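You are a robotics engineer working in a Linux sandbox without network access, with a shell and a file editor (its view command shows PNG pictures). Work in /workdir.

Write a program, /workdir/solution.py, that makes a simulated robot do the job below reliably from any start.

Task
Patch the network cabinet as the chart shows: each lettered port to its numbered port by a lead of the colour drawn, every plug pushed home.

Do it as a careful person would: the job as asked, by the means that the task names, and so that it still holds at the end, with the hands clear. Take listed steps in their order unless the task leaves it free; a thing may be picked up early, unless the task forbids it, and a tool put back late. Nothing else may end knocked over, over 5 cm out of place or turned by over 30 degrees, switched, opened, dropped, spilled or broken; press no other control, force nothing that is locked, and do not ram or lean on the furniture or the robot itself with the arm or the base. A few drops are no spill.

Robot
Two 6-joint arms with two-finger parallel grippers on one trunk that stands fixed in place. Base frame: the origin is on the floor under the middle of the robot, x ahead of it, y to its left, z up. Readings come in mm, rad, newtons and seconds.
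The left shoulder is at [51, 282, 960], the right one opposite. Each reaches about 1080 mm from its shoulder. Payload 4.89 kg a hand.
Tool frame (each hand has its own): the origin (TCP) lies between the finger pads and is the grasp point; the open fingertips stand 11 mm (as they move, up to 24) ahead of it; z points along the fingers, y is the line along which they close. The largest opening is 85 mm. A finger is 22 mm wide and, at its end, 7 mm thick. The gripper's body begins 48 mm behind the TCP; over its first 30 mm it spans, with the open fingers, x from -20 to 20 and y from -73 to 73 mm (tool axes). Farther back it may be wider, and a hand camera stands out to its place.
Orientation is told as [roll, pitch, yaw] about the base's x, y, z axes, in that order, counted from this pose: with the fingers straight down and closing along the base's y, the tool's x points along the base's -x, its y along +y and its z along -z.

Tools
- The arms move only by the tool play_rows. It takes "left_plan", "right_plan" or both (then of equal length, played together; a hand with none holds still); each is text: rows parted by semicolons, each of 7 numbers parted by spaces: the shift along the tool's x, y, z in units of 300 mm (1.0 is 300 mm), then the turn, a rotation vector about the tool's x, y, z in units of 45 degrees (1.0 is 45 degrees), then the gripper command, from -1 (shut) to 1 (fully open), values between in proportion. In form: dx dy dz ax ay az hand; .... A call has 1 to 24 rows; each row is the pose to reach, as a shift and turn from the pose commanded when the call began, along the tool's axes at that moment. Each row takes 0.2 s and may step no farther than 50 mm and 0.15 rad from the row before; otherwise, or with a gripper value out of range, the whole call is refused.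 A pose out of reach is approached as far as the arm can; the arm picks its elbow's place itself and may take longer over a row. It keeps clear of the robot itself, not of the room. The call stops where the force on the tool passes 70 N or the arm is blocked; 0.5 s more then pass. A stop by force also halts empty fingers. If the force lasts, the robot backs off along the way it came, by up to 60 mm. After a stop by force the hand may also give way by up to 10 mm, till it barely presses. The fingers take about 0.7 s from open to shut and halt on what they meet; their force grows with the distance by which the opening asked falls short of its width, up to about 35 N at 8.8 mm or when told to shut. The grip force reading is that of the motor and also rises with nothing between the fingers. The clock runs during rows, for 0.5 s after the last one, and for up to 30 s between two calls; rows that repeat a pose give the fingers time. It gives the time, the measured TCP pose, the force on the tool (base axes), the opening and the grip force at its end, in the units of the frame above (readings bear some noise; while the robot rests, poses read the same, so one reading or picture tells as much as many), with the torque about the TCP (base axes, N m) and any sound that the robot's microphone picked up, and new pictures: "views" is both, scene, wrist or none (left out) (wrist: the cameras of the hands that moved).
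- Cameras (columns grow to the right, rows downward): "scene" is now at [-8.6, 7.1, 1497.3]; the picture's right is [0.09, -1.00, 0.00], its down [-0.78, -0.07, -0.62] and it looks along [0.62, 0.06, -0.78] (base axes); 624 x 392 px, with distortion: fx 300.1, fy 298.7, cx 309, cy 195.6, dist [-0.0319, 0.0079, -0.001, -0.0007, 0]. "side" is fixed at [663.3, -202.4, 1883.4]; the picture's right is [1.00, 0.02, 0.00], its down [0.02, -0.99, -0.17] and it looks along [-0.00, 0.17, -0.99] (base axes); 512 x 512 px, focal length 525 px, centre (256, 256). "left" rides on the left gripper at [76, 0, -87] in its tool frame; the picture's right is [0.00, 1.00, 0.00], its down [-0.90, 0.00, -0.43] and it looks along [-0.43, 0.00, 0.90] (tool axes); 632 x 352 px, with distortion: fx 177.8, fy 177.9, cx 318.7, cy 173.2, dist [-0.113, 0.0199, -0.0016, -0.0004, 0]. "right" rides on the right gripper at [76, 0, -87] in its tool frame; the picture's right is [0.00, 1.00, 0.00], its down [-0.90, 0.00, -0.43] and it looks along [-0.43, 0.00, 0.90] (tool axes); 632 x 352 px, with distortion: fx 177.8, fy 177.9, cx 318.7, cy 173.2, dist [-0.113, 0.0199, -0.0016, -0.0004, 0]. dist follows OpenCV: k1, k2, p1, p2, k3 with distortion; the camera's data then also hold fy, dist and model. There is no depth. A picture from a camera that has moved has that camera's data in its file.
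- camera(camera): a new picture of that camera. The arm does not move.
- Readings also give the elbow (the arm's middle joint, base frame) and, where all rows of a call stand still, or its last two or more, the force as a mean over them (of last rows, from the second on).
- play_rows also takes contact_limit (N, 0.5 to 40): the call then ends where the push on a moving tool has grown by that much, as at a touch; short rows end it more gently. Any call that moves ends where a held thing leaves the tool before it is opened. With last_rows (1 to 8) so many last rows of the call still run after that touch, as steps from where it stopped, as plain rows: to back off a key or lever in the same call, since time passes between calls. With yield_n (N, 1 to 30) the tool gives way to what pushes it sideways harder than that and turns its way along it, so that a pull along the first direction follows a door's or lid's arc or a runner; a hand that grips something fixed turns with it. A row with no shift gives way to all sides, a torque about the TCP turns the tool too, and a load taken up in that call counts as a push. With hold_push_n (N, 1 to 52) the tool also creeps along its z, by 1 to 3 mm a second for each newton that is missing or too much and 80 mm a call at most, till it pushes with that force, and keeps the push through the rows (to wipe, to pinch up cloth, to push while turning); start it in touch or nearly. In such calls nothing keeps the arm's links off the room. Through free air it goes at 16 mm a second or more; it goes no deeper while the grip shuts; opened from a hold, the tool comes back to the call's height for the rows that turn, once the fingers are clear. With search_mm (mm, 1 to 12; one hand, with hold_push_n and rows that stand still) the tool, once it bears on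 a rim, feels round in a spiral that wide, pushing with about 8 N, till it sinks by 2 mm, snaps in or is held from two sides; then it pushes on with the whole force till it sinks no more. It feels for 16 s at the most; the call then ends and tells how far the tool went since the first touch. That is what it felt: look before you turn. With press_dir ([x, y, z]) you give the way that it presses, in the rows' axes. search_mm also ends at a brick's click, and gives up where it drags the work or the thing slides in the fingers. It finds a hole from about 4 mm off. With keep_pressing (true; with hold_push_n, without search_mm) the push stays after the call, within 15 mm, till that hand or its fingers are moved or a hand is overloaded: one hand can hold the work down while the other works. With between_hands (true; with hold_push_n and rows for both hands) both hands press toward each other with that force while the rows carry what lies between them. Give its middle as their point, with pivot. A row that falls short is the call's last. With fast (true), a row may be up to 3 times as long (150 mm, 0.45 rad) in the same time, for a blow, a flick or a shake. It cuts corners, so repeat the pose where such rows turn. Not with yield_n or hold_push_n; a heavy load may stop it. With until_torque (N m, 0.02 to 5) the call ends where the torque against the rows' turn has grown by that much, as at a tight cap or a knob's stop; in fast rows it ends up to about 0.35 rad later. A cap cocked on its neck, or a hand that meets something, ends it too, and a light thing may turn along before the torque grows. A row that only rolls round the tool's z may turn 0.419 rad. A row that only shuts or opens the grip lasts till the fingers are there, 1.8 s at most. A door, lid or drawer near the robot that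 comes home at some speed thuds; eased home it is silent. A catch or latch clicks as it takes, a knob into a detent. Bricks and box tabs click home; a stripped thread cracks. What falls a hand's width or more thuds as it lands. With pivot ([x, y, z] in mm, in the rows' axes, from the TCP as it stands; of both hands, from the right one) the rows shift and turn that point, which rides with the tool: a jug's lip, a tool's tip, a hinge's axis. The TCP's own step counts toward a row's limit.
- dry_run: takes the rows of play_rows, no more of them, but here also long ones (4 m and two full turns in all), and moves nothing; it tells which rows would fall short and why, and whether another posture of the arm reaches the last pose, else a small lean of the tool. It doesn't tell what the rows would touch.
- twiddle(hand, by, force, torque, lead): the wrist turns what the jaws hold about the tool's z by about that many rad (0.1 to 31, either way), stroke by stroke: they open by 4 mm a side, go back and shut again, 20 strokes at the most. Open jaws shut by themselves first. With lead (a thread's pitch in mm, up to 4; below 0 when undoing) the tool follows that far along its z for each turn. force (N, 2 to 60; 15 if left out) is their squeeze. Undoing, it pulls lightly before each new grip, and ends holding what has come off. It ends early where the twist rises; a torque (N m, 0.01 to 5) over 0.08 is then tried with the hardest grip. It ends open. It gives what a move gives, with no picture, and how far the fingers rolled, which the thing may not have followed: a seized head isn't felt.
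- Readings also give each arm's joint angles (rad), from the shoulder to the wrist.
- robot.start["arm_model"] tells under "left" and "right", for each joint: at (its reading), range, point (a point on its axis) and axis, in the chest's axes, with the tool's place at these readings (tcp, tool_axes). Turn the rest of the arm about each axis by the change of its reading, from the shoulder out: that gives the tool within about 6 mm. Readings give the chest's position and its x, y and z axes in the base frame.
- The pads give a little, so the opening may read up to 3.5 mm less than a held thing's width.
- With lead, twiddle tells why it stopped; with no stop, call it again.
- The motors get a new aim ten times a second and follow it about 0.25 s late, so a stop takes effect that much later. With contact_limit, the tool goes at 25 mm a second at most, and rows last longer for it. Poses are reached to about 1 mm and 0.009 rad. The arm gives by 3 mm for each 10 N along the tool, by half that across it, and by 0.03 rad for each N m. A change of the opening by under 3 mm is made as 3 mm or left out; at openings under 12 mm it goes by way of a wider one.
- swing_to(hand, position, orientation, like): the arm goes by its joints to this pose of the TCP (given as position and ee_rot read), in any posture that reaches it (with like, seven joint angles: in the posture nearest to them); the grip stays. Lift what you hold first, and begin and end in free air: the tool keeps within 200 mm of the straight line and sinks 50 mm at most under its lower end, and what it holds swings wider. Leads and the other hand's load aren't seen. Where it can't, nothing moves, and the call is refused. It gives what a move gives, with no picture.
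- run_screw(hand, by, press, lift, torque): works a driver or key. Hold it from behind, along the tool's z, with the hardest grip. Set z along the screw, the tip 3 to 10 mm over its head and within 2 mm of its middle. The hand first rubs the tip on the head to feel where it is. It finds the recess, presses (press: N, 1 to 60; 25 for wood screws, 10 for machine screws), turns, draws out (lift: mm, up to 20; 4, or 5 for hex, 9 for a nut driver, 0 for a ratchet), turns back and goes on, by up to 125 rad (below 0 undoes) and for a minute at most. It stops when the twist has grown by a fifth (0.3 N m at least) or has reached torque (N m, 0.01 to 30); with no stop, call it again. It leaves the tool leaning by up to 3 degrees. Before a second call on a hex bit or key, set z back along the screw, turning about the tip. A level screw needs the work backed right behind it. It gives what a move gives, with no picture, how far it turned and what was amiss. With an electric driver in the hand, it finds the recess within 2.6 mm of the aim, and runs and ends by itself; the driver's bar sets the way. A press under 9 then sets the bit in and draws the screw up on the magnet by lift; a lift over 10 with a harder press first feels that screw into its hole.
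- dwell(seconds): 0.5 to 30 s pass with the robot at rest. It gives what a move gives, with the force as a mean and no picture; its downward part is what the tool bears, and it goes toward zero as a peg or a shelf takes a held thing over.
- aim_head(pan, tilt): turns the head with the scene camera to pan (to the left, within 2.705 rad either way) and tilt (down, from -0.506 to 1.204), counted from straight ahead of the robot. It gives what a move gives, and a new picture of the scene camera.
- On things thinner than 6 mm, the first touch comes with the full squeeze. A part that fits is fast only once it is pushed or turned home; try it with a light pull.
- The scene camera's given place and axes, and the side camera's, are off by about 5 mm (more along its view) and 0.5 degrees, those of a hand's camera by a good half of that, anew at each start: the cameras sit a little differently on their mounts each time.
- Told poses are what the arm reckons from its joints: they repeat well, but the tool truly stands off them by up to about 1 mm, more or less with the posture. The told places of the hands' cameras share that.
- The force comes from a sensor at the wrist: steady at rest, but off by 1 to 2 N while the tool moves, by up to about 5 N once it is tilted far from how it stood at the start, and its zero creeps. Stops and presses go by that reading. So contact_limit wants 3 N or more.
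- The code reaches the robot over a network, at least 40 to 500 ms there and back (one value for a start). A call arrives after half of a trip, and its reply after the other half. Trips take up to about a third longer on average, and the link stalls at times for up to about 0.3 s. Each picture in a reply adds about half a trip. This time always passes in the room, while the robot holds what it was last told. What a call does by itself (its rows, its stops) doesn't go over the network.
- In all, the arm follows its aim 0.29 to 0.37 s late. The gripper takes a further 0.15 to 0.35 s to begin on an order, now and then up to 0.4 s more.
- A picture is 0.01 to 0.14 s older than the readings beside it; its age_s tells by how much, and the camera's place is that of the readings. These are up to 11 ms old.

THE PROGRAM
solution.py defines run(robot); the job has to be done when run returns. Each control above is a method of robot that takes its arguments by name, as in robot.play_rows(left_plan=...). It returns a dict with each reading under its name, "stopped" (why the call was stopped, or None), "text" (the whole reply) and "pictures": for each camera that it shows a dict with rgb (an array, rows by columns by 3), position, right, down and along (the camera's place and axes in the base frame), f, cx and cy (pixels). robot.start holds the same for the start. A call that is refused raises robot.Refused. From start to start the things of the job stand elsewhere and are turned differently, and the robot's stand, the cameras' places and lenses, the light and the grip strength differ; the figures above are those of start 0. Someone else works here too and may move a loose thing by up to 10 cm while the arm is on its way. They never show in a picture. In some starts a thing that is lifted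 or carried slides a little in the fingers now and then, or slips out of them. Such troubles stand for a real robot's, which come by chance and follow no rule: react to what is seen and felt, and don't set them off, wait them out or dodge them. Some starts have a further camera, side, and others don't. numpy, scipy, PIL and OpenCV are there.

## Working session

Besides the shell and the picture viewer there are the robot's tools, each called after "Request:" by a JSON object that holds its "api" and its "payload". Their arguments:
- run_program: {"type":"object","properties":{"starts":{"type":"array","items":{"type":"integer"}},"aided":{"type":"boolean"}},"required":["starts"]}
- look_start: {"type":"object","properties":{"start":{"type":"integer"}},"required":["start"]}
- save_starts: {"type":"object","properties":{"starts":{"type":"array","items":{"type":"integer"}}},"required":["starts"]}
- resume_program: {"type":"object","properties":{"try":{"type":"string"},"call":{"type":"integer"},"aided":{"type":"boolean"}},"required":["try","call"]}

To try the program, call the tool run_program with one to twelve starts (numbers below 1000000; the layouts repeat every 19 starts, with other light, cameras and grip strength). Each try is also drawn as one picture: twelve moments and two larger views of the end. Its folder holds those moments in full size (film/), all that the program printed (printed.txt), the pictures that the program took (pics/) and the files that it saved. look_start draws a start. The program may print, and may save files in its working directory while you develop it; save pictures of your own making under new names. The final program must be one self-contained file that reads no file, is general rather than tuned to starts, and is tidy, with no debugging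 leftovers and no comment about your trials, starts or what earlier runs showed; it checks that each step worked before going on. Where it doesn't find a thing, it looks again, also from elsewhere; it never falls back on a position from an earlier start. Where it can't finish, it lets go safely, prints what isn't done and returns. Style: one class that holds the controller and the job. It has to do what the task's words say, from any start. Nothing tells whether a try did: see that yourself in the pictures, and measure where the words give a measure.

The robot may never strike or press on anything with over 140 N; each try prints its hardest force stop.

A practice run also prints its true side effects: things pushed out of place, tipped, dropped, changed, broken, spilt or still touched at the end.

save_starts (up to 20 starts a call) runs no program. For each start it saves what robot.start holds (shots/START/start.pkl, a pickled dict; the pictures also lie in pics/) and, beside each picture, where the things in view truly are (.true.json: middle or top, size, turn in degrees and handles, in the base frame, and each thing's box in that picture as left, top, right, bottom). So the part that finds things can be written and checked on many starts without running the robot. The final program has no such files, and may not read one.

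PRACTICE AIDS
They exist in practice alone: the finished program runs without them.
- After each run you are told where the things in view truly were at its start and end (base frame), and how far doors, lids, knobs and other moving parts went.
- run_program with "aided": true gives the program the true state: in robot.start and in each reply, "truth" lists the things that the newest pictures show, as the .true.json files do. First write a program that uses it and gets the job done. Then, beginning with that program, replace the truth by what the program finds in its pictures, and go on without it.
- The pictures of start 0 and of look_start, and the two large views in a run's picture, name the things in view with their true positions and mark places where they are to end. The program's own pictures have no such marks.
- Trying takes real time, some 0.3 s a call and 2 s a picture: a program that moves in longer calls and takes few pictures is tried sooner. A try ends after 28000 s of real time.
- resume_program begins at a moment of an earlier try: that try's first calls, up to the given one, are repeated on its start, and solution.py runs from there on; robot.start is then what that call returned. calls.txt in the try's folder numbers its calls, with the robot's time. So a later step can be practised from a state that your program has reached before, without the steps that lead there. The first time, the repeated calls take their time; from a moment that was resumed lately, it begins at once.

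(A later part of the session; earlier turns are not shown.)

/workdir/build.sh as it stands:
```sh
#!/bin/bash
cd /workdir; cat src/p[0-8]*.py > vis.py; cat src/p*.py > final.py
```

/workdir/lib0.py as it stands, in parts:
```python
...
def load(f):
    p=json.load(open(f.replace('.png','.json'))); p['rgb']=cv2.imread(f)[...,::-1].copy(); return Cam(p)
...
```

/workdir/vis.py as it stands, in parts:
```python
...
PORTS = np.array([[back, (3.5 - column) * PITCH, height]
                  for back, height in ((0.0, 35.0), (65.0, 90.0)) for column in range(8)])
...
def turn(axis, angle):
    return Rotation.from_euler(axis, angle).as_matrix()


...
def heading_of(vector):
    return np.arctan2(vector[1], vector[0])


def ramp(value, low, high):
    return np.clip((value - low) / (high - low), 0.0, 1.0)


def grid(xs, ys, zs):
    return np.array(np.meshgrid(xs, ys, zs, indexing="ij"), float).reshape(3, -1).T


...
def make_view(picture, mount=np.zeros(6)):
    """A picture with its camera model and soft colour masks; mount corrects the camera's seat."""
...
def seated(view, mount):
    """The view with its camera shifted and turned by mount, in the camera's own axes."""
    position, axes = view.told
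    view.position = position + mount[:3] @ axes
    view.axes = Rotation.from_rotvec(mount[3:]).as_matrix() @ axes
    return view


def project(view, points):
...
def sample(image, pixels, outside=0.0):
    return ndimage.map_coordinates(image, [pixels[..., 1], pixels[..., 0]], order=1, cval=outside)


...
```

```bash
cd /workdir && cat src/p2_chart.py src/p3_cab.py src/p6_arm.py src/p9_job.py ex.py
```

```text
# ---------------------------------------------------------------- the chart

def rows_of_eight(view):
    """Level, evenly spaced rows of eight colour patches, as (colours, end points)."""
    smooth = np.array([cv2.GaussianBlur(mask, (0, 0), 1.5) for mask in view.masks])
    thick = np.array([cv2.GaussianBlur(mask, (0, 0), 2.6) for mask in view.masks])
    pixels = np.vstack([peaks(np.where(s > 0.5, t, 0), 7, 0.3) for s, t in zip(smooth, thick)])
    spots = on_level(view, pixels, view.position[2] - 500)
    first, last = np.triu_indices(len(spots), 1)
    span = np.linalg.norm(pixels[first] - pixels[last], axis=1)
    first, last = (index[(span > 60) & (span < 400)] for index in (first, last))
    steps = np.linspace(0, 7, 15)[:, None] / 7
    along = project(view, spots[first, None] * (1 - steps) + spots[last, None] * steps)
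    strength = np.array([sample(mask, along) for mask in smooth])
    patches, gaps = strength.max(0)[:, ::2], strength.max(0)[:, 1::2]
    colours = strength.argmax(0)[:, ::2]
    score = patches.mean(1) + patches.min(1) - 0.5 * gaps.mean(1)
    varied = (np.diff(colours) != 0).sum(1) >= 3
    return [(colours[i], spots[[first[i], last[i]]]) for i in np.argsort(-score)
            if varied[i] and patches[i].min() > 0.3][:40]


def follow_lines(view, top, legend, colours):
    """The numbered port that each letter's line runs to, and how clearly the worst line shows."""
    flat = [(point - view.position)[:2] for point in (*top, *legend)]
    to_level = cv2.getPerspectiveTransform(np.float32([[0, 0], [7, 0], [0, 1], [7, 1]]),
                                           np.float32(flat))
    steps = np.linspace(0.05, 0.95, 24)[:, None]
    cover = np.zeros((8, 8))
    for letter, colour in enumerate(colours):
        across = letter + (np.arange(8)[:, None, None] - letter) * steps + np.linspace(-0.15, 0.15, 7)
        down = np.broadcast_to(LINE_TOP + (LINE_FOOT - LINE_TOP) * steps, across.shape)
        level = cv2.perspectiveTransform(np.c_[across.ravel(), down.ravel()][None], to_level)[0]
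        pixels = project(view, view.position + np.c_[level, np.full(len(level), -500.0)])
        tint = sample(view.tints[colour], pixels).reshape(across.shape)
        cover[letter] = ramp(tint.max(2) - np.median(tint), 0.03, 0.10).mean(1)
    letters, numbers = linear_sum_assignment(-cover)
    return numbers, cover[letters, numbers].min()


def read_chart(view):
    """The chart's (letter, number, colour) triples, counted from 0, or None if it isn't clear.

    The patches under the letters and the legend's swatches show the same colours in the same
    order; together they frame the lines.
    """
    best, clearest = None, 0.5
    for (colours, one), (other_colours, other) in combinations(rows_of_eight(view), 2):
        if np.dot(one[1] - one[0], other[1] - other[0]) < 0:
            other, other_colours = other[::-1], other_colours[::-1]
        along, other_along = one[1] - one[0], other[1] - other[0]
        apart = np.cross(along, other[0] - one[0])[2] / (along @ along)
        if (np.any(colours != other_colours) or abs(apart) < 0.2
                or abs(wrap(heading_of(along) - heading_of(other_along))) > 0.1):
            continue
        top, legend = one, other
        if along @ along < other_along @ other_along:
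            top, legend, apart = other, one, -apart
        if apart > 0:
            top, legend, colours = top[::-1], legend[::-1], colours[::-1]
        numbers, clarity = follow_lines(view, top, legend, colours)
        if clarity > clearest:
            best, clearest = list(zip(range(8), numbers.tolist(), colours.tolist())), clarity
    return best


# ---------------------------------------------------------------- the cabinet

def find_cabinet(views, bench):
    """Rough (origin, heading) of the cabinet: a long blue top next to a higher white one."""
    across = np.linspace(-135, 135, 10)
    blue_top = grid([10, 30, 48], across, [SWITCH_BOX[1, 2]])
    white_top = grid([78, 112, 146], across, [PANEL_BOX[1, 2]])
    around = np.vstack([grid([-70], across[::2], [0]), grid([10, 30, 48], [-185, 185], [63]),
                        grid([80, 112, 146], [-180, 180], [123])])

    def score(origins, headings):
        total, seen = 0.0, 0.0
        for view in views:
            blue = cv2.GaussianBlur(ramp(view.masks[BLUE], 0.1, 0.5), (0, 0), 1.0)
            high, low = view.rgb.max(2), view.rgb.min(2)
            white = ramp(low / (high + 1), 0.7, 0.85) * ramp(high, 80, 130)
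            black = ramp(high, 70, 50) * (1 - blue)
            parts = []
            for image, points in ((blue, blue_top), (white, white_top), (blue, around)):
                pixels = project(view, placed(points - [30, 0, 63], origins, headings))
                weight = 1 - sample(black, pixels, 1.0)
                parts.append(((sample(image, pixels) * weight).sum(-1), weight.sum(-1)))
            total, seen = total + np.array(parts)[:, 0], seen + np.array(parts)[:, 1]
        blue, white, spill = total / (seen + 3)
        return blue * white - spill

    rows, columns = np.nonzero(cv2.blur(views[0].masks[BLUE], (5, 5)) > 0.4)
    middles = on_level(views[0], np.c_[columns, rows], bench + SWITCH_BOX[1, 2])
    middles = middles[(np.linalg.norm(middles[:, :2] - [700, 0], axis=1) < 500)]
    if not len(middles):
        return None
    middles = np.unique(np.round(middles / [15, 15, 1]), axis=0) * [15, 15, 1]
    headings = np.radians(np.arange(0, 360, 8.0))
    for _ in range(2):
        scores = score(middles, headings)
        i, j = np.unravel_index(scores.argmax(), scores.shape)
        good = scores[i, j] > 0.4
        weights = np.maximum(scores - scores[i, j] + 0.04, 0)
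        middle, heading = middles[i], headings[j]
        if len(headings) < 20:
            middle = weights.sum(1) @ middles / weights.sum()
            heading = weights.sum(0) @ headings / weights.sum()
        middles = middle + grid(np.arange(-24, 25, 4), np.arange(-24, 25, 4), [0])
        headings = heading + np.radians(np.arange(-8, 9, 2.0))
    return (middle - turn("z", heading) @ [30, 0, 63], wrap(heading)) if good else None


# ---------------------------------------------------------------- the arm

def arm_pose(model, joints):
    """The tool's place and axes in the chest's frame, and their derivatives by the joints."""
    place, axes, pivots = np.zeros(3), np.eye(3), []
    for point, axis, change in zip(model.point, model.axis, joints - model.at):
        pivots.append((place + axes @ point, axes @ axis))
        spin = cv2.Rodrigues(axis * change)[0]
        place, axes = place + axes @ (point - spin @ point), axes @ spin
    tcp = place + axes @ model.tcp
    points, directions = np.array(pivots).transpose(1, 2, 0)
    jacobian = np.vstack([np.cross(directions, tcp[:, None] - points, axis=0), 200 * directions])
    return tcp, axes @ model.tool_axes, jacobian


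def solve_arm(model, joints, position, axes):
    """Joint angles for a tool pose, going on from the given ones; None if out of easy reach."""
    for _ in range(40):
        tcp, reached, jacobian = arm_pose(model, joints)
        error = np.r_[position - model.chest - tcp, 200 * cv2.Rodrigues(axes @ reached.T)[0][:, 0]]
        if np.linalg.norm(error) < 0.5:
            joints = np.r_[joints[:-1], wrap(joints[-1])]
            inside = np.all((joints >= model.low) & (joints <= model.high))
            return joints if inside else None
        step = jacobian.T @ np.linalg.solve(jacobian @ jacobian.T + 25 * np.eye(6), error)
        joints = joints + step * min(1.0, 0.5 / np.abs(step).max())
        joints[ELBOW] = max(joints[ELBOW], 0.1)
    return None


def make_arm_model(start, hand):
    told = {key: np.array(value, float) for key, value in start["arm_model"][hand].items()}
    margin = np.where(told["range"][:, 0] < told["range"][:, 1], 0.06, 0.0)
    low, high = told["range"][:, 0] + margin, told["range"][:, 1] - margin
    low[ELBOW] = 0.2
    return SimpleNamespace(at=told["at"], point=told["point"], axis=told["axis"], tcp=told["tcp"],
                           tool_axes=told["tool_axes"].T, low=low, high=high,
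                           chest=np.array(start["chest position"], float))


def tool_heading(pose):
    """The tool's heading, unwrapped so that it stays within the wrist's turning range."""
    position, axes = pose
    outward = heading_of(position - RIGHT_BASE) - 0.17
    return outward + wrap(heading_of(np.cross(axes[:, 1], UP)) - outward)


def between(start, end, share):
    """A pose on the way from one to another, turning the way that the wrist can."""
    first, last = tool_heading(start), tool_heading(end)
    near, far = turn("z", -first) @ start[1], turn("z", -last) @ end[1]
    lean = near @ cv2.Rodrigues(share * cv2.Rodrigues(near.T @ far)[0])[0]
    return start[0] + share * (end[0] - start[0]), turn("z", first + share * (last - first)) @ lean


def path_rows(waypoints, step):
    """Poses along the waypoints, each within a row's limits of the one before."""
    poses = []
    for start, end in zip(waypoints, waypoints[1:]):
        swing = np.linalg.norm(cv2.Rodrigues(start[1].T @ between(start, end, 0.1)[1])[0]) * 10
        count = int(np.ceil(max(np.linalg.norm(end[0] - start[0]) / step, swing / 0.14, 1)))
        poses += [between(start, end, (i + 1) / count) for i in range(count)]
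    return poses


# ---------------------------------------------------------------- the controller and the job

class Patcher:
    def __init__(self, robot):
        self.robot = robot
        self.reading = robot.start
        self.arm = make_arm_model(robot.start, "right")
        self.aim = {hand: self.pose(hand) for hand in ("left", "right")}
        self.opening = {"left": 85.0, "right": 85.0}
        self.mount = np.zeros(6)

    def pose(self, hand="right"):
        angles = self.reading[hand + "_ee_rot"]
        return np.array(self.reading[hand + "_position"], float), turn("xyz", angles) @ TOOL_DOWN

    def play(self, poses, hand="right", **options):
        """Play one call's rows and keep track of the commanded pose."""
        position, axes = self.aim[hand]
        rows = [[*(p - position) @ axes / 300, *Rotation.from_matrix(axes.T @ a).as_rotvec() / (np.pi / 4),
                 self.opening[hand] / 42.5 - 1] for p, a in poses]
        plan = ";".join(" ".join(f"{value:.5f}" for value in row) for row in rows)
        self.reading = self.robot.play_rows(**{hand + "_plan": plan}, **options)
        measured, asked = self.pose(hand), poses[-1]
        if self.reading["stopped"] or np.linalg.norm(measured[0] - asked[0]) > 15:
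            self.aim[hand] = measured
        else:
            self.aim[hand] = between(asked, measured, 0.4)
        return not self.reading["stopped"]

    def move(self, *waypoints, step=48.0, hand="right", look=False):
        poses = path_rows([self.aim[hand], *waypoints], step)
        for first in range(0, len(poses), 24):
            options = {"views": "wrist"} if look and first + 24 >= len(poses) else {}
            if not self.play(poses[first:first + 24], hand, **options):
                return False
        return True
def run(robot):
    import pickle
    j=Patcher(robot); log={}
    V=[make_view(robot.start['pictures'][k]) for k in ('scene','right','left')]
    o,h=find_cabinet(V,745); Q=turn('z',h); log['cab']=(o,h)
    p,a=j.pose('left'); j.move((np.r_[p[:2],1250],a),(np.array([420,420,1350.]),a),hand='left')
    r=robot.aim_head(pan=0.6,tilt=0.75); print(read_chart(make_view(r['pictures']['scene']))==[(0,2,2),(1,0,3),(2,1,2),(3,4,1),(4,3,0),(5,7,3),(6,5,1),(7,6,0)])
    def cam(x,y,z,hd,lean):
        A=tool_axes(h+hd,lean); return o+Q@[x,y,z]-A@CAMERA_SEAT,A
    for x,y in ((-110,240),(100,240),(100,-240),(-110,-240),(-120,0)):
        for lean in np.arange(0,0.8,0.1):
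            A=tool_axes(heading_of(o+Q@[x,y,0]-RIGHT_BASE),lean)
            P=(o+Q@[x,y,0]+A@CAMERA_SEAT*0-300*A[:,2]-A@CAMERA_SEAT,A)
            if solve_arm(j.arm,j.arm.at,*P) is not None: break
        print(x,y,round(lean,1),j.move(P,look=True),end='; ')
    j.move(cam(-170,0,200,0,0.4))
    for c in ((-170,-70,130,0.5,0.55),(-170,0,120,0,0.6),(-170,70,130,-0.5,0.55),(-150,0,190,0,0.1)):
        j.move(cam(*c),look=True)
    j.opening['right']=14
    j.move(cam(-150,0,190,0,0.1),look=True)
    P=o+Q@[-100,0,0]; A=tool_axes(h)
    pickle.dump(log,open('log.pkl','wb'))
```

```bash
cd /workdir && ls runs/006_start20/pics | head -40 && python3 mont.py v/m.png 3 1 runs/006_start20/pics/*right.png && cat mont.py crop.py lib0.py
```

```text
000_left.json
000_left.png
000_right.json
000_right.png
000_scene.json
000_scene.png
000_side.json
000_side.png
002_scene.json
002_scene.png
003_right.json
003_right.png
004_right.json
004_right.png
005_right.json
005_right.png
007_right.json
007_right.png
008_right.json
008_right.png
011_right.json
011_right.png
012_right.json
012_right.png
013_right.json
013_right.png
014_right.json
014_right.png
016_right.json
016_right.png
import sys,cv2,numpy as np
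def mont(files,out,cols,scale=1.0):
    ims=[cv2.imread(f) for f in files]
    ims=[cv2.resize(i,None,fx=scale,fy=scale,interpolation=cv2.INTER_CUBIC if scale>1 else cv2.INTER_AREA) for i in ims]
    h=max(i.shape[0] for i in ims);w=max(i.shape[1] for i in ims)
    rows=(len(ims)+cols-1)//cols
    M=np.zeros((rows*h,cols*w,3),np.uint8)
    for k,i in enumerate(ims):
        r,c=divmod(k,cols);M[r*h:r*h+i.shape[0],c*w:c*w+i.shape[1]]=i
        cv2.putText(M,'/'.join(files[k].split('/')[-3::2]),(c*w+3,r*h+14),0,0.45,(0,255,255),1)
    cv2.imwrite(out,M)
if __name__=='__main__':
    mont(sys.argv[4:],sys.argv[1],int(sys.argv[2]),float(sys.argv[3]))
import sys,cv2,numpy as np
# crop.py out scale  file x0 y0 x1 y1 ...
out=sys.argv[1]; s=float(sys.argv[2]); a=sys.argv[3:]; ims=[]
for i in range(0,len(a),5):
    x0,y0,x1,y1=map(int,a[i+1:i+5]); im=cv2.imread(a[i])[y0:y1,x0:x1]
    ims.append(cv2.resize(im,None,fx=s,fy=s,interpolation=cv2.INTER_CUBIC))
w=max(i.shape[1] for i in ims)
cv2.imwrite(out,np.vstack([np.pad(i,((0,4),(0,w-i.shape[1]),(0,0))) for i in ims]))
import numpy as np, cv2, pickle, json
from scipy.spatial.transform import Rotation as Rot
R0=np.diag([-1.,1,-1])
def rot_of(rpy): return Rot.from_euler('xyz',rpy).as_matrix()@R0
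def rpy_of(R): return Rot.from_matrix(R@R0).as_euler('xyz')
def tool(yaw,tilt=0.):
    """yaw: heading of -x tool; tilt>0: fingers lean toward heading"""
    return Rot.from_euler('z',yaw).as_matrix()@Rot.from_euler('y',-tilt).as_matrix()@R0
class Cam:
    def __init__(s,p):
        s.p=np.array(p['position'],float); R=np.array([p['right'],p['down'],p['along']],float)
        u,_,v=np.linalg.svd(R); s.R=u@v
        s.K=np.array([[p['f'],0,p['cx']],[0,p.get('fy',p['f']),p['cy']],[0,0,1.]]); s.d=np.array(p.get('dist',[0]*5),float)
        s.rgb=p.get('rgb')
    def proj(s,X):
        X=np.asarray(X,float); q=(X-s.p)@s.R.T; x=q[...,0]/q[...,2]; y=q[...,1]/q[...,2]
        k1,k2,p1,p2,k3=s.d; r2=x*x+y*y; g=1+r2*(k1+r2*(k2+r2*k3))
        xd=x*g+2*p1*x*y+p2*(r2+2*x*x); yd=y*g+p1*(r2+2*y*y)+2*p2*x*y
        return np.stack([xd*s.K[0,0]+s.K[0,2],yd*s.K[1,1]+s.K[1,2]],-1)
    def ray(s,uv):
        uv=np.asarray(uv,float).reshape(-1,1,2)
        n=cv2.undistortPointsIter(uv,s.K,s.d,None,None,(3,100,1e-9)).reshape(-1,2)
        return np.c_[n,np.ones(len(n))]@s.R
    def onz(s,uv,z):
        r=s.ray(uv); return s.p+r*((z-s.p[2])/r[:,2])[:,None]
def load(f):
    p=json.load(open(f.replace('.png','.json'))); p['rgb']=cv2.imread(f)[...,::-1].copy(); return Cam(p)
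class Ctl:
    def __init__(s,robot):
        s.r=robot; s.last=robot.start; s.grip={'left':1.,'right':1.}
    def pose(s,h): return np.array(s.last[h+'_position'],float),rot_of(s.last[h+'_ee_rot'])
    def rows(s,h,poses,**k):
        p0,Q=s.pose(h)
        t=';'.join(' '.join('%.5f'%v for v in [*(Q.T@(p-p0)/300),*(Rot.from_matrix(Q.T@R).as_rotvec()/(np.pi/4)),g]) for p,R,g in poses)
        s.last=s.r.play_rows(**{h+'_plan':t},**k); s.grip[h]=poses[-1][2]
        return s.last
    def move(s,h,p=None,R=None,g=None,step=45,hold=0,**k):
        for _ in range(4):
            p0,Q=s.pose(h); P=p0 if p is None else np.array(p,float); RR=Q if R is None else R; G=s.grip[h] if g is None else g
            rv=Rot.from_matrix(Q.T@RR).as_rotvec()
            n=max(1,int(np.ceil(max(np.linalg.norm(P-p0)/step,np.linalg.norm(rv)/0.14))))
            ps=[(p0+(P-p0)*i/n,Q@Rot.from_rotvec(rv*i/n).as_matrix(),G) for i in range(1,n+1)]
            ps+= [ps[-1]]*hold
            if len(ps)<=24: return s.rows(h,ps,**k)
            r=s.rows(h,ps[:24],**{a:b for a,b in k.items() if a!='views'})
            if r['stopped']: return r
    def width(s,w): return w/85*2-1
```

View /workdir/v/m.png

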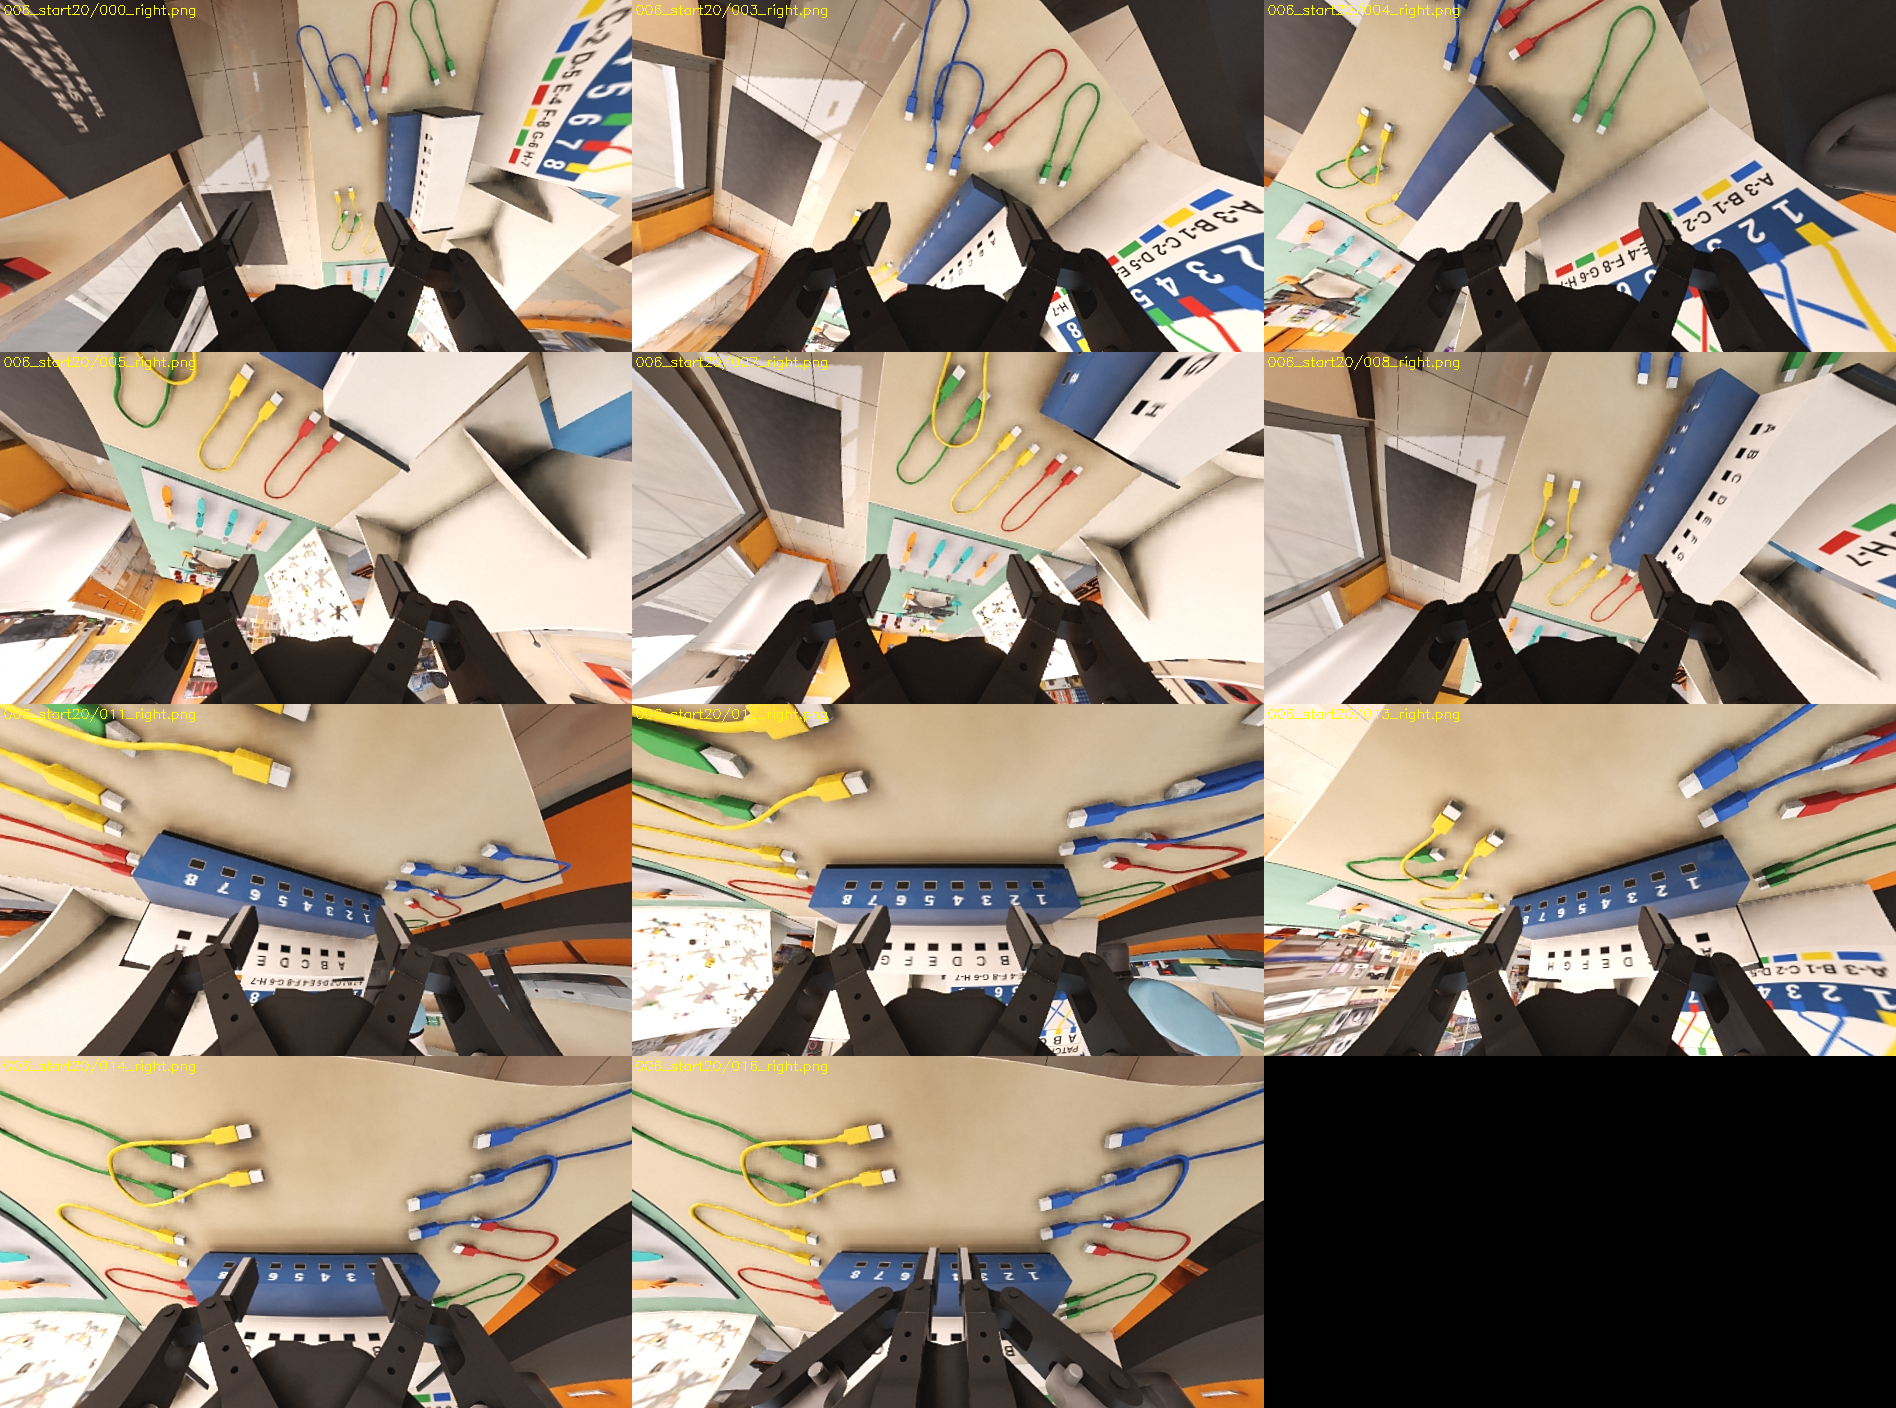

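```bash
cd /workdir && python3 mont.py v/m.png 3 1 runs/006_start*/pics/002_scene.png; cat shots/0/pics/000_scene.true.json | head -c 1500; ls shots/0/pics
```

```text
{"time_s": 0.0, "things": [{"name": "blue patch lead", "centre": [450.0, 0.0, 746.0], "corners": [[524.0, -21.0, 748.0], [530.0, 23.0, 748.0], [391.0, 17.0, 745.0], [388.0, -20.0, 748.0]], "top_z": 748.0, "box": [317, 209, 337, 254]}, {"name": "blue plug", "centre": [546.0, -24.0, 748.0], "size": [14.0, 12.0, 48.0], "yaw": -97.0, "tilt": 90, "foot_top_z": [742.0, 754.0], "box": [334, 199, 340, 212]}, {"name": "blue plug", "centre": [552.0, 20.0, 748.0], "size": [14.0, 12.0, 48.0], "yaw": -97.0, "tilt": 90, "foot_top_z": [742.0, 754.0], "box": [320, 196, 326, 210]}, {"name": "yellow patch lead", "centre": [1001.0, -170.0, 745.0], "corners": [[1058.0, -193.0, 744.0], [1058.0, -159.0, 744.0], [928.0, -138.0, 748.0], [923.0, -182.0, 748.0]], "top_z": 748.0, "box": [371, 108, 386, 129]}, {"name": "yellow plug", "centre": [901.0, -179.0, 748.0], "size": [14.0, 12.0, 48.0], "yaw": 83.0, "tilt": 90, "foot_top_z": [742.0, 754.0], "box": [380, 129, 384, 139]}, {"name": "yellow plug", "centre": [906.0, -135.0, 748.0], "size": [14.0, 12.0, 48.0], "yaw": 83.0, "tilt": 90, "foot_top_z": [742.0, 754.0], "box": [368, 128, 372, 137]}, {"name": "blue patch lead", "centre": [433.0, -63.0, 745.0], "corners": [[512.0, -53.0, 748.0], [375.0, -37.0, 744.0], [370.0, -73.0, 744.0], [506.0, -96.0, 748.0]], "top_z": 748.0, "box": [336, 216, 361, 262]}, {"name": "blue plug", "centre": [528.0, -100.0, 748.0], "size": [14.0, 12.0, 48.0], "yaw": -98.0, "tilt": 90, "foot_top_z": [742.0, 754.0], "box": [359,000_left.json
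000_left.png
000_left.true.json
000_right.json
000_right.png
000_right.true.json
000_scene.json
000_scene.png
000_scene.true.json
000_side.json
000_side.png
000_side.true.json
```

View /workdir/v/m.png

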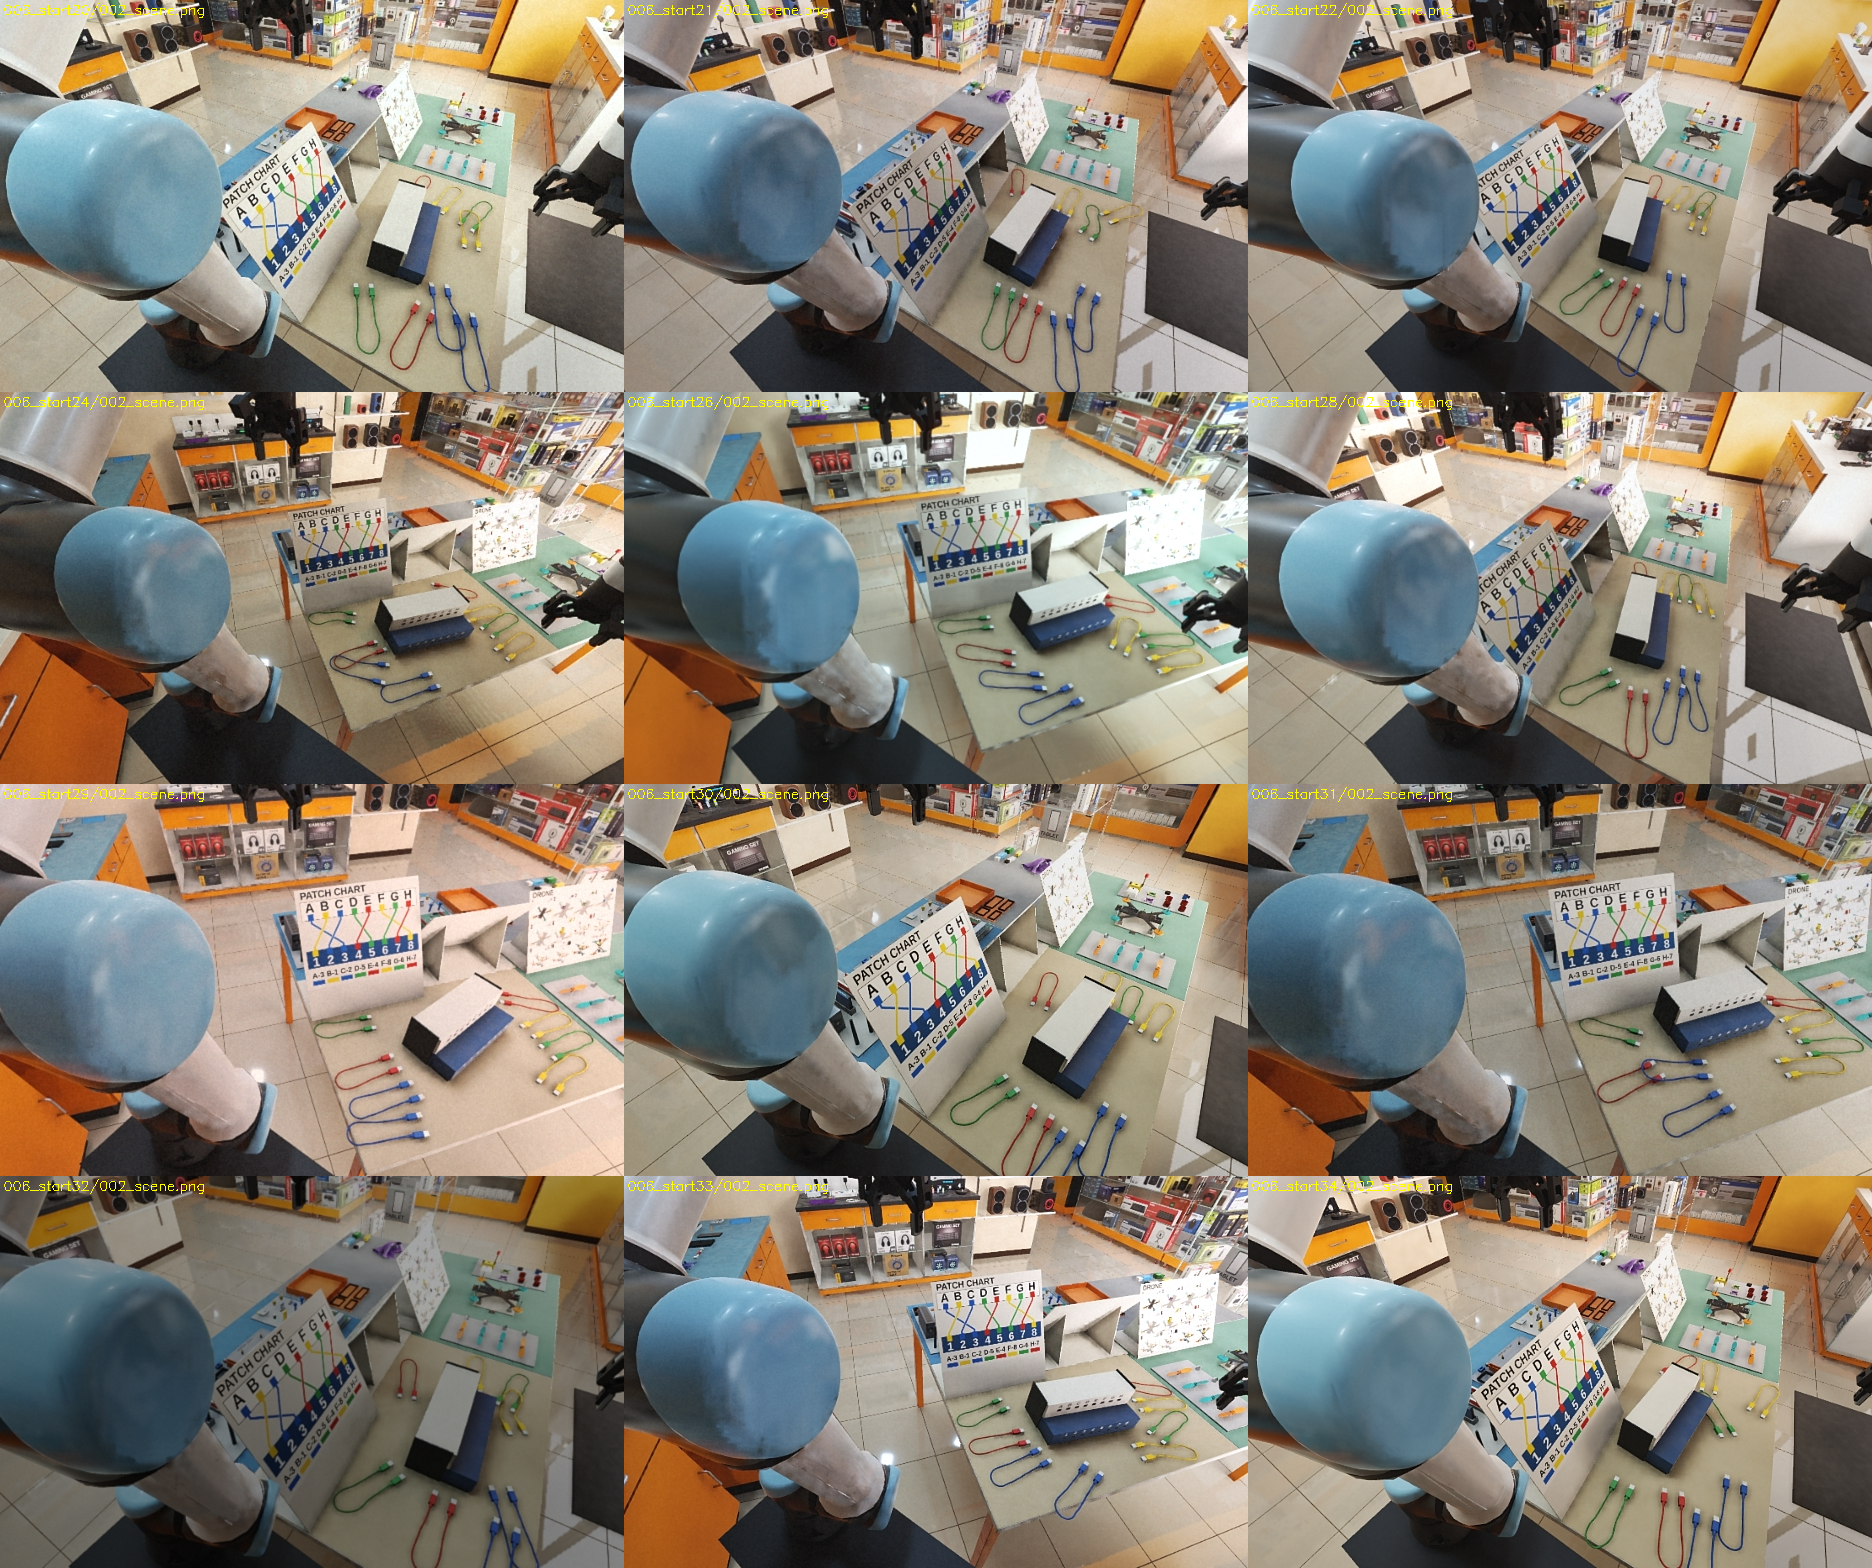

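```bash
cd /workdir && cat > dl.py <<'E'
import json,glob,pickle,cv2,numpy as np
def pic(f):
    p=json.load(open(f.replace('.png','.json'))); p['rgb']=cv2.imread(f)[...,::-1].copy(); return p
def survey(s):
    d=f'runs/006_start{s}'; fs=sorted(glob.glob(d+'/pics/*right.png'))[1:]
    return [pic(f) for f in fs], pickle.load(open(d+'/log.pkl','rb'))['cab']
S=[20,21,22,24,26,28,29,30,31,32,33,34]
def tile(ims,cols):
    h=max(i.shape[0] for i in ims);w=max(i.shape[1] for i in ims); rows=(len(ims)+cols-1)//cols
    M=np.zeros((rows*h,cols*w,3),np.uint8)
    for k,i in enumerate(ims):
        r,c=divmod(k,cols);M[r*h:r*h+i.shape[0],c*w:c*w+i.shape[1]]=i
    return M
def save(f,im): cv2.imwrite(f,np.clip(im,0,255).astype(np.uint8)[...,::-1])
E
cat > t1.py <<'E'
from vis import *; from dl import *
ims=[]
for s in S:
    P,(o,h)=survey(s); Q=turn('z',h)
    for k in (5,6):
        v=make_view(P[k]); out=[]
        for x,z in ((65,90),(0,35)):
            g=grid([x],np.arange(150,-150,-1/3),np.arange(z+22,z-22,-1/3)); px=project(v,o+g@Q.T).reshape(900,-1,2).transpose(1,0,2).astype(np.float32)
            out.append(cv2.remap(v.rgb,px[...,0],px[...,1],cv2.INTER_CUBIC))
        ims.append(np.clip(np.vstack(out),0,255))
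save('v/m.png',tile(ims[:12],2)); save('v/m2.png',tile(ims[12:],2))
E
./build.sh; python3 t1.py
```

```text
(no output)
```

View /workdir/v/m.png

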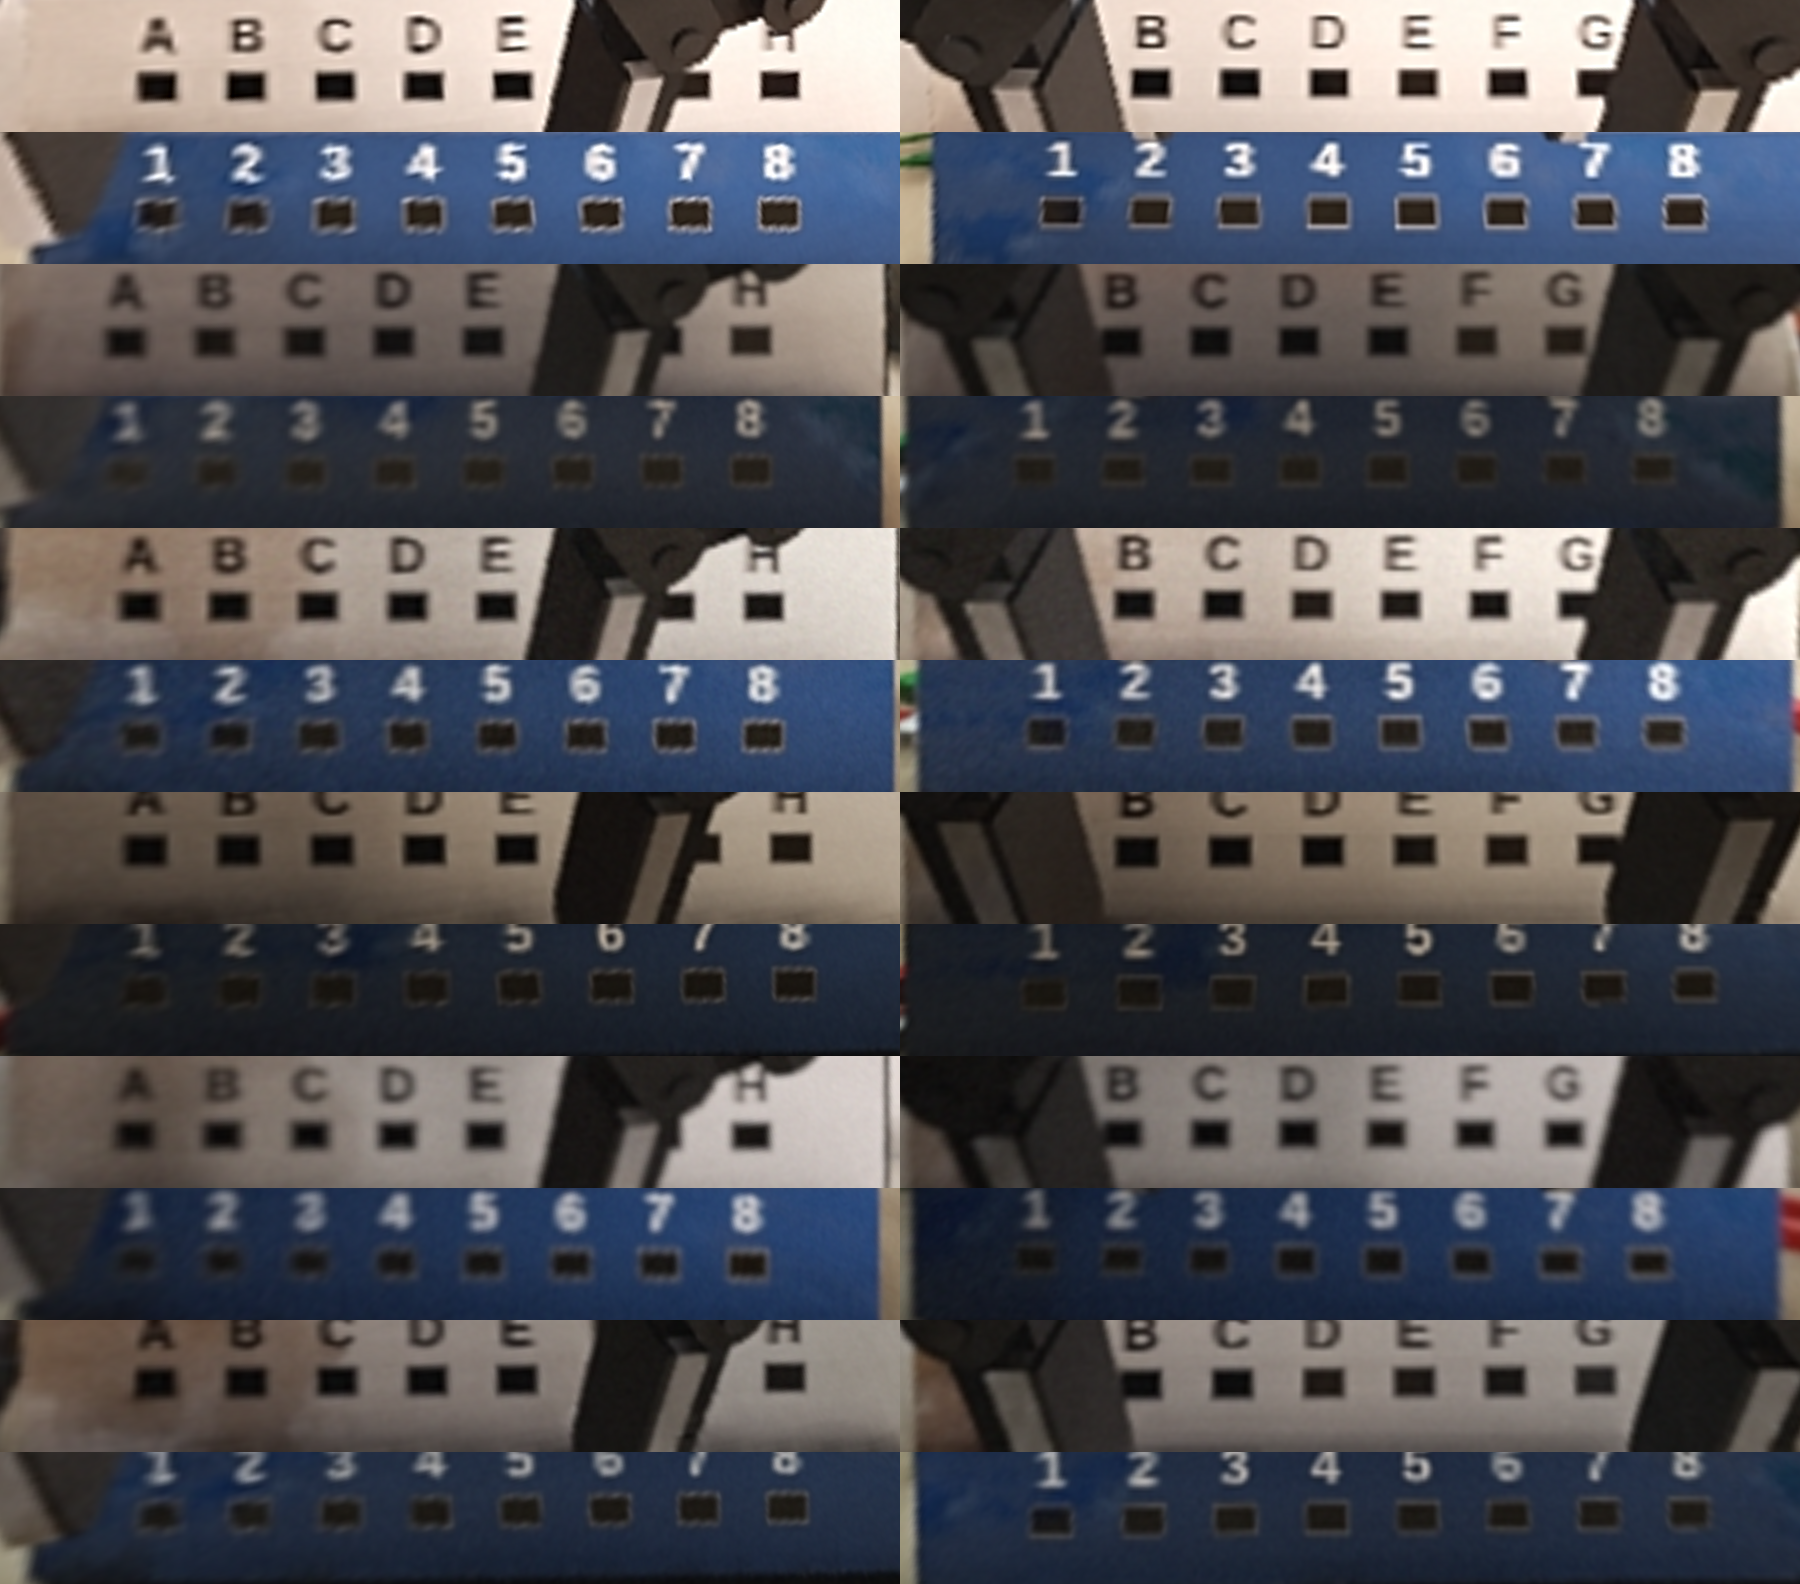

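```bash
cd /workdir && cat > src/p4_ports.py <<'E'
def in_base(frame, points):
    """Points of a frame (origin, axes) in the base frame."""
    return frame[0] + np.asarray(points, float) @ frame[1].T


def in_frame(frame, points):
    return (np.asarray(points, float) - frame[0]) @ frame[1]


def spot_ports(view, cabinet, reach):
    """The open ports that show within reach of where they are expected, as {port: pixel}."""
    along, up = np.arange(-12, 12.1, 0.5), np.arange(-9, 9.1, 0.5)
    throat = -np.outer(ramp(abs(along), 7.4, 5.4), ramp(abs(up), 5.6, 3.6)).astype(np.float32)
    shifts = np.arange(-reach, reach + 0.1, 0.5)
    patch = grid([0], np.arange(-12 - reach, 12.1 + reach, 0.5), np.arange(-9 - reach, 9.1 + reach, 0.5))
    found = {}
    for row in (range(8), range(8, 16)):
        patches = sample(view.rgb[..., 2], project(view, in_base(cabinet, PORTS[row, None] + patch)))
        matches = np.array([cv2.matchTemplate(p.reshape(len(along) + len(shifts) - 1, -1), throat,
                                              cv2.TM_CCOEFF_NORMED) for p in patches])
        together = ndimage.maximum_filter(ramp(matches, 0.5, 0.8), (1, 7, 7)).sum(0)
        common = np.unravel_index(cv2.blur(together, (7, 7)).argmax(), together.shape)
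        near = np.hypot(*(np.indices(together.shape) - np.reshape(common, (2, 1, 1)))) < 9
        for port, match in zip(row, matches):
            i, j = np.unravel_index((match * near).argmax(), match.shape)
            if match[i, j] > 0.75 and 0 < min(i, j) and max(i, j) < len(shifts) - 1:
                fine = [(c - a) / (4 * (2 * b - a - c) + 1e-6)
                        for a, b, c in (match[i - 1:i + 2, j], match[i, j - 1:j + 2])]
                spot = PORTS[port] + [0, shifts[i] + fine[0], shifts[j] + fine[1]]
                found[port] = project(view, in_base(cabinet, spot))
    return found


def fit_cabinet(views, cabinet):
    """The cabinet's exact frame and the hand camera's true seat, from the ports; or None."""
    def frame(x):
        return x[:3], turn("z", x[3])

    def misses(x):
        return np.vstack([project(seated(view, x[4:]), in_base(frame(x), PORTS[list(spots)]))
                          - np.reshape(list(spots.values()), (-1, 2))
                          for view, spots in zip(views, seen)])

    x = np.r_[cabinet[0], heading_of(cabinet[1][:, 0]), np.zeros(6)]
    for reach in (18, 6, 3):
        seen = [spot_ports(seated(view, x[4:]), frame(x), reach) for view in views]
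        if sum(map(len, seen)) < 16:
            return None
        x = least_squares(lambda x: np.r_[misses(x).ravel() / 0.3, x[4:7] / 2.5, x[7:] / 0.005], x,
                          loss="soft_l1", x_scale=[1, 1, 1, 0.005, 1, 1, 1, 0.005, 0.005, 0.005]).x
    ends_seen = all(any(port in spots for spots in seen) for port in (0, 7, 8, 15))
    return (frame(x), x[4:]) if ends_seen and np.median(np.abs(misses(x))) < 0.5 else None


E
./build.sh; cat > t2.py <<'E'
from vis import *; from dl import *
import time
np.set_printoptions(precision=2,suppress=True,linewidth=200)
R={}
for s in S:
    P,(o,h)=survey(s); V=[make_view(p) for p in P[5:9]]; t=time.time()
    r=fit_cabinet(V,(o,turn('z',h)))
    if r is None: print(s,'fail'); continue
    cab,m=r; R[s]=r
    e=[]
    for v in V:
        sp=spot_ports(v,cab,3); e.append(np.array([project(v,in_base(cab,PORTS[p]))-sp[p] for p in sp]))
    print(s,cab[0],round(np.degrees(heading_of(cab[1][:,0])),2),m[:3],np.degrees(m[3:]),[len(x) for x in e],np.array([np.sqrt((x**2).mean()) for x in e]),round(time.time()-t,1))
pickle.dump(R,open('fit.pkl','wb'))
E
python3 t2.py
```

```text
20 [666.57  45.47 742.07] 97.6 [ 1.22 -1.21 -5.37] [ 0.38 -0.01  0.12] [14, 13, 14, 8] [0.27 0.18 0.14 0.14] 0.3
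21 [624.57  11.82 742.74] 85.97 [-0.47 -1.04 -4.71] [ 0.14  0.17 -0.27] [14, 14, 14, 10] [0.13 0.22 0.26 0.34] 0.2
22 [658.65  90.34 741.53] 100.43 [-0.62 -2.35 -4.2 ] [ 0.16  0.2  -0.04] [14, 13, 14, 8] [0.1  0.13 0.1  0.22] 0.2
24 [639.07 -46.52 742.08] 48.03 [ 0.04 -2.4   6.68] [-0.18 -0.18 -0.11] [14, 13, 14, 11] [0.11 0.17 0.19 0.22] 0.2
26 [705.9  -19.78 743.79] 54.73 [-0.47  0.71 -4.82] [ 0.13 -0.05  0.05] [14, 13, 14, 7] [0.19 0.16 0.13 0.29] 0.2
28 [665.34  61.11 742.07] 104.08 [ 3.43 -1.83  4.65] [-0.17 -0.54  0.01] [14, 13, 14, 10] [0.27 0.17 0.13 0.16] 0.2
29 [676.7  -82.92 741.39] 70.47 [-0.48  1.2   1.19] [-0.03 -0.17  0.11] [14, 13, 14, 9] [0.15 0.1  0.17 0.18] 0.2
30 [631.63 -78.45 741.69] 81.11 [ 0.27 -0.33  0.03] [-0.04 -0.34 -0.4 ] [14, 13, 14, 11] [0.15 0.14 0.12 0.23] 0.2
31 [722.46 -43.04 742.  ] 52.4 [-1.65  1.34 -7.73] [ 0.41 -0.    0.06] [14, 14, 14, 4] [0.11 0.11 0.09 0.17] 0.2
32 fail
33 [689.67 -85.06 741.47] 45.94 [ 3.72 -0.88 -2.55] [ 0.26 -0.43  0.18] [14, 14, 14, 6] [0.12 0.16 0.15 0.12] 0.2
34 [627.12   6.49 742.81] 83.92 [ 0.23  1.14 -1.65] [ 0.11 -0.15  0.12] [14, 14, 14, 7] [0.11 0.18 0.08 0.19] 0.2
```

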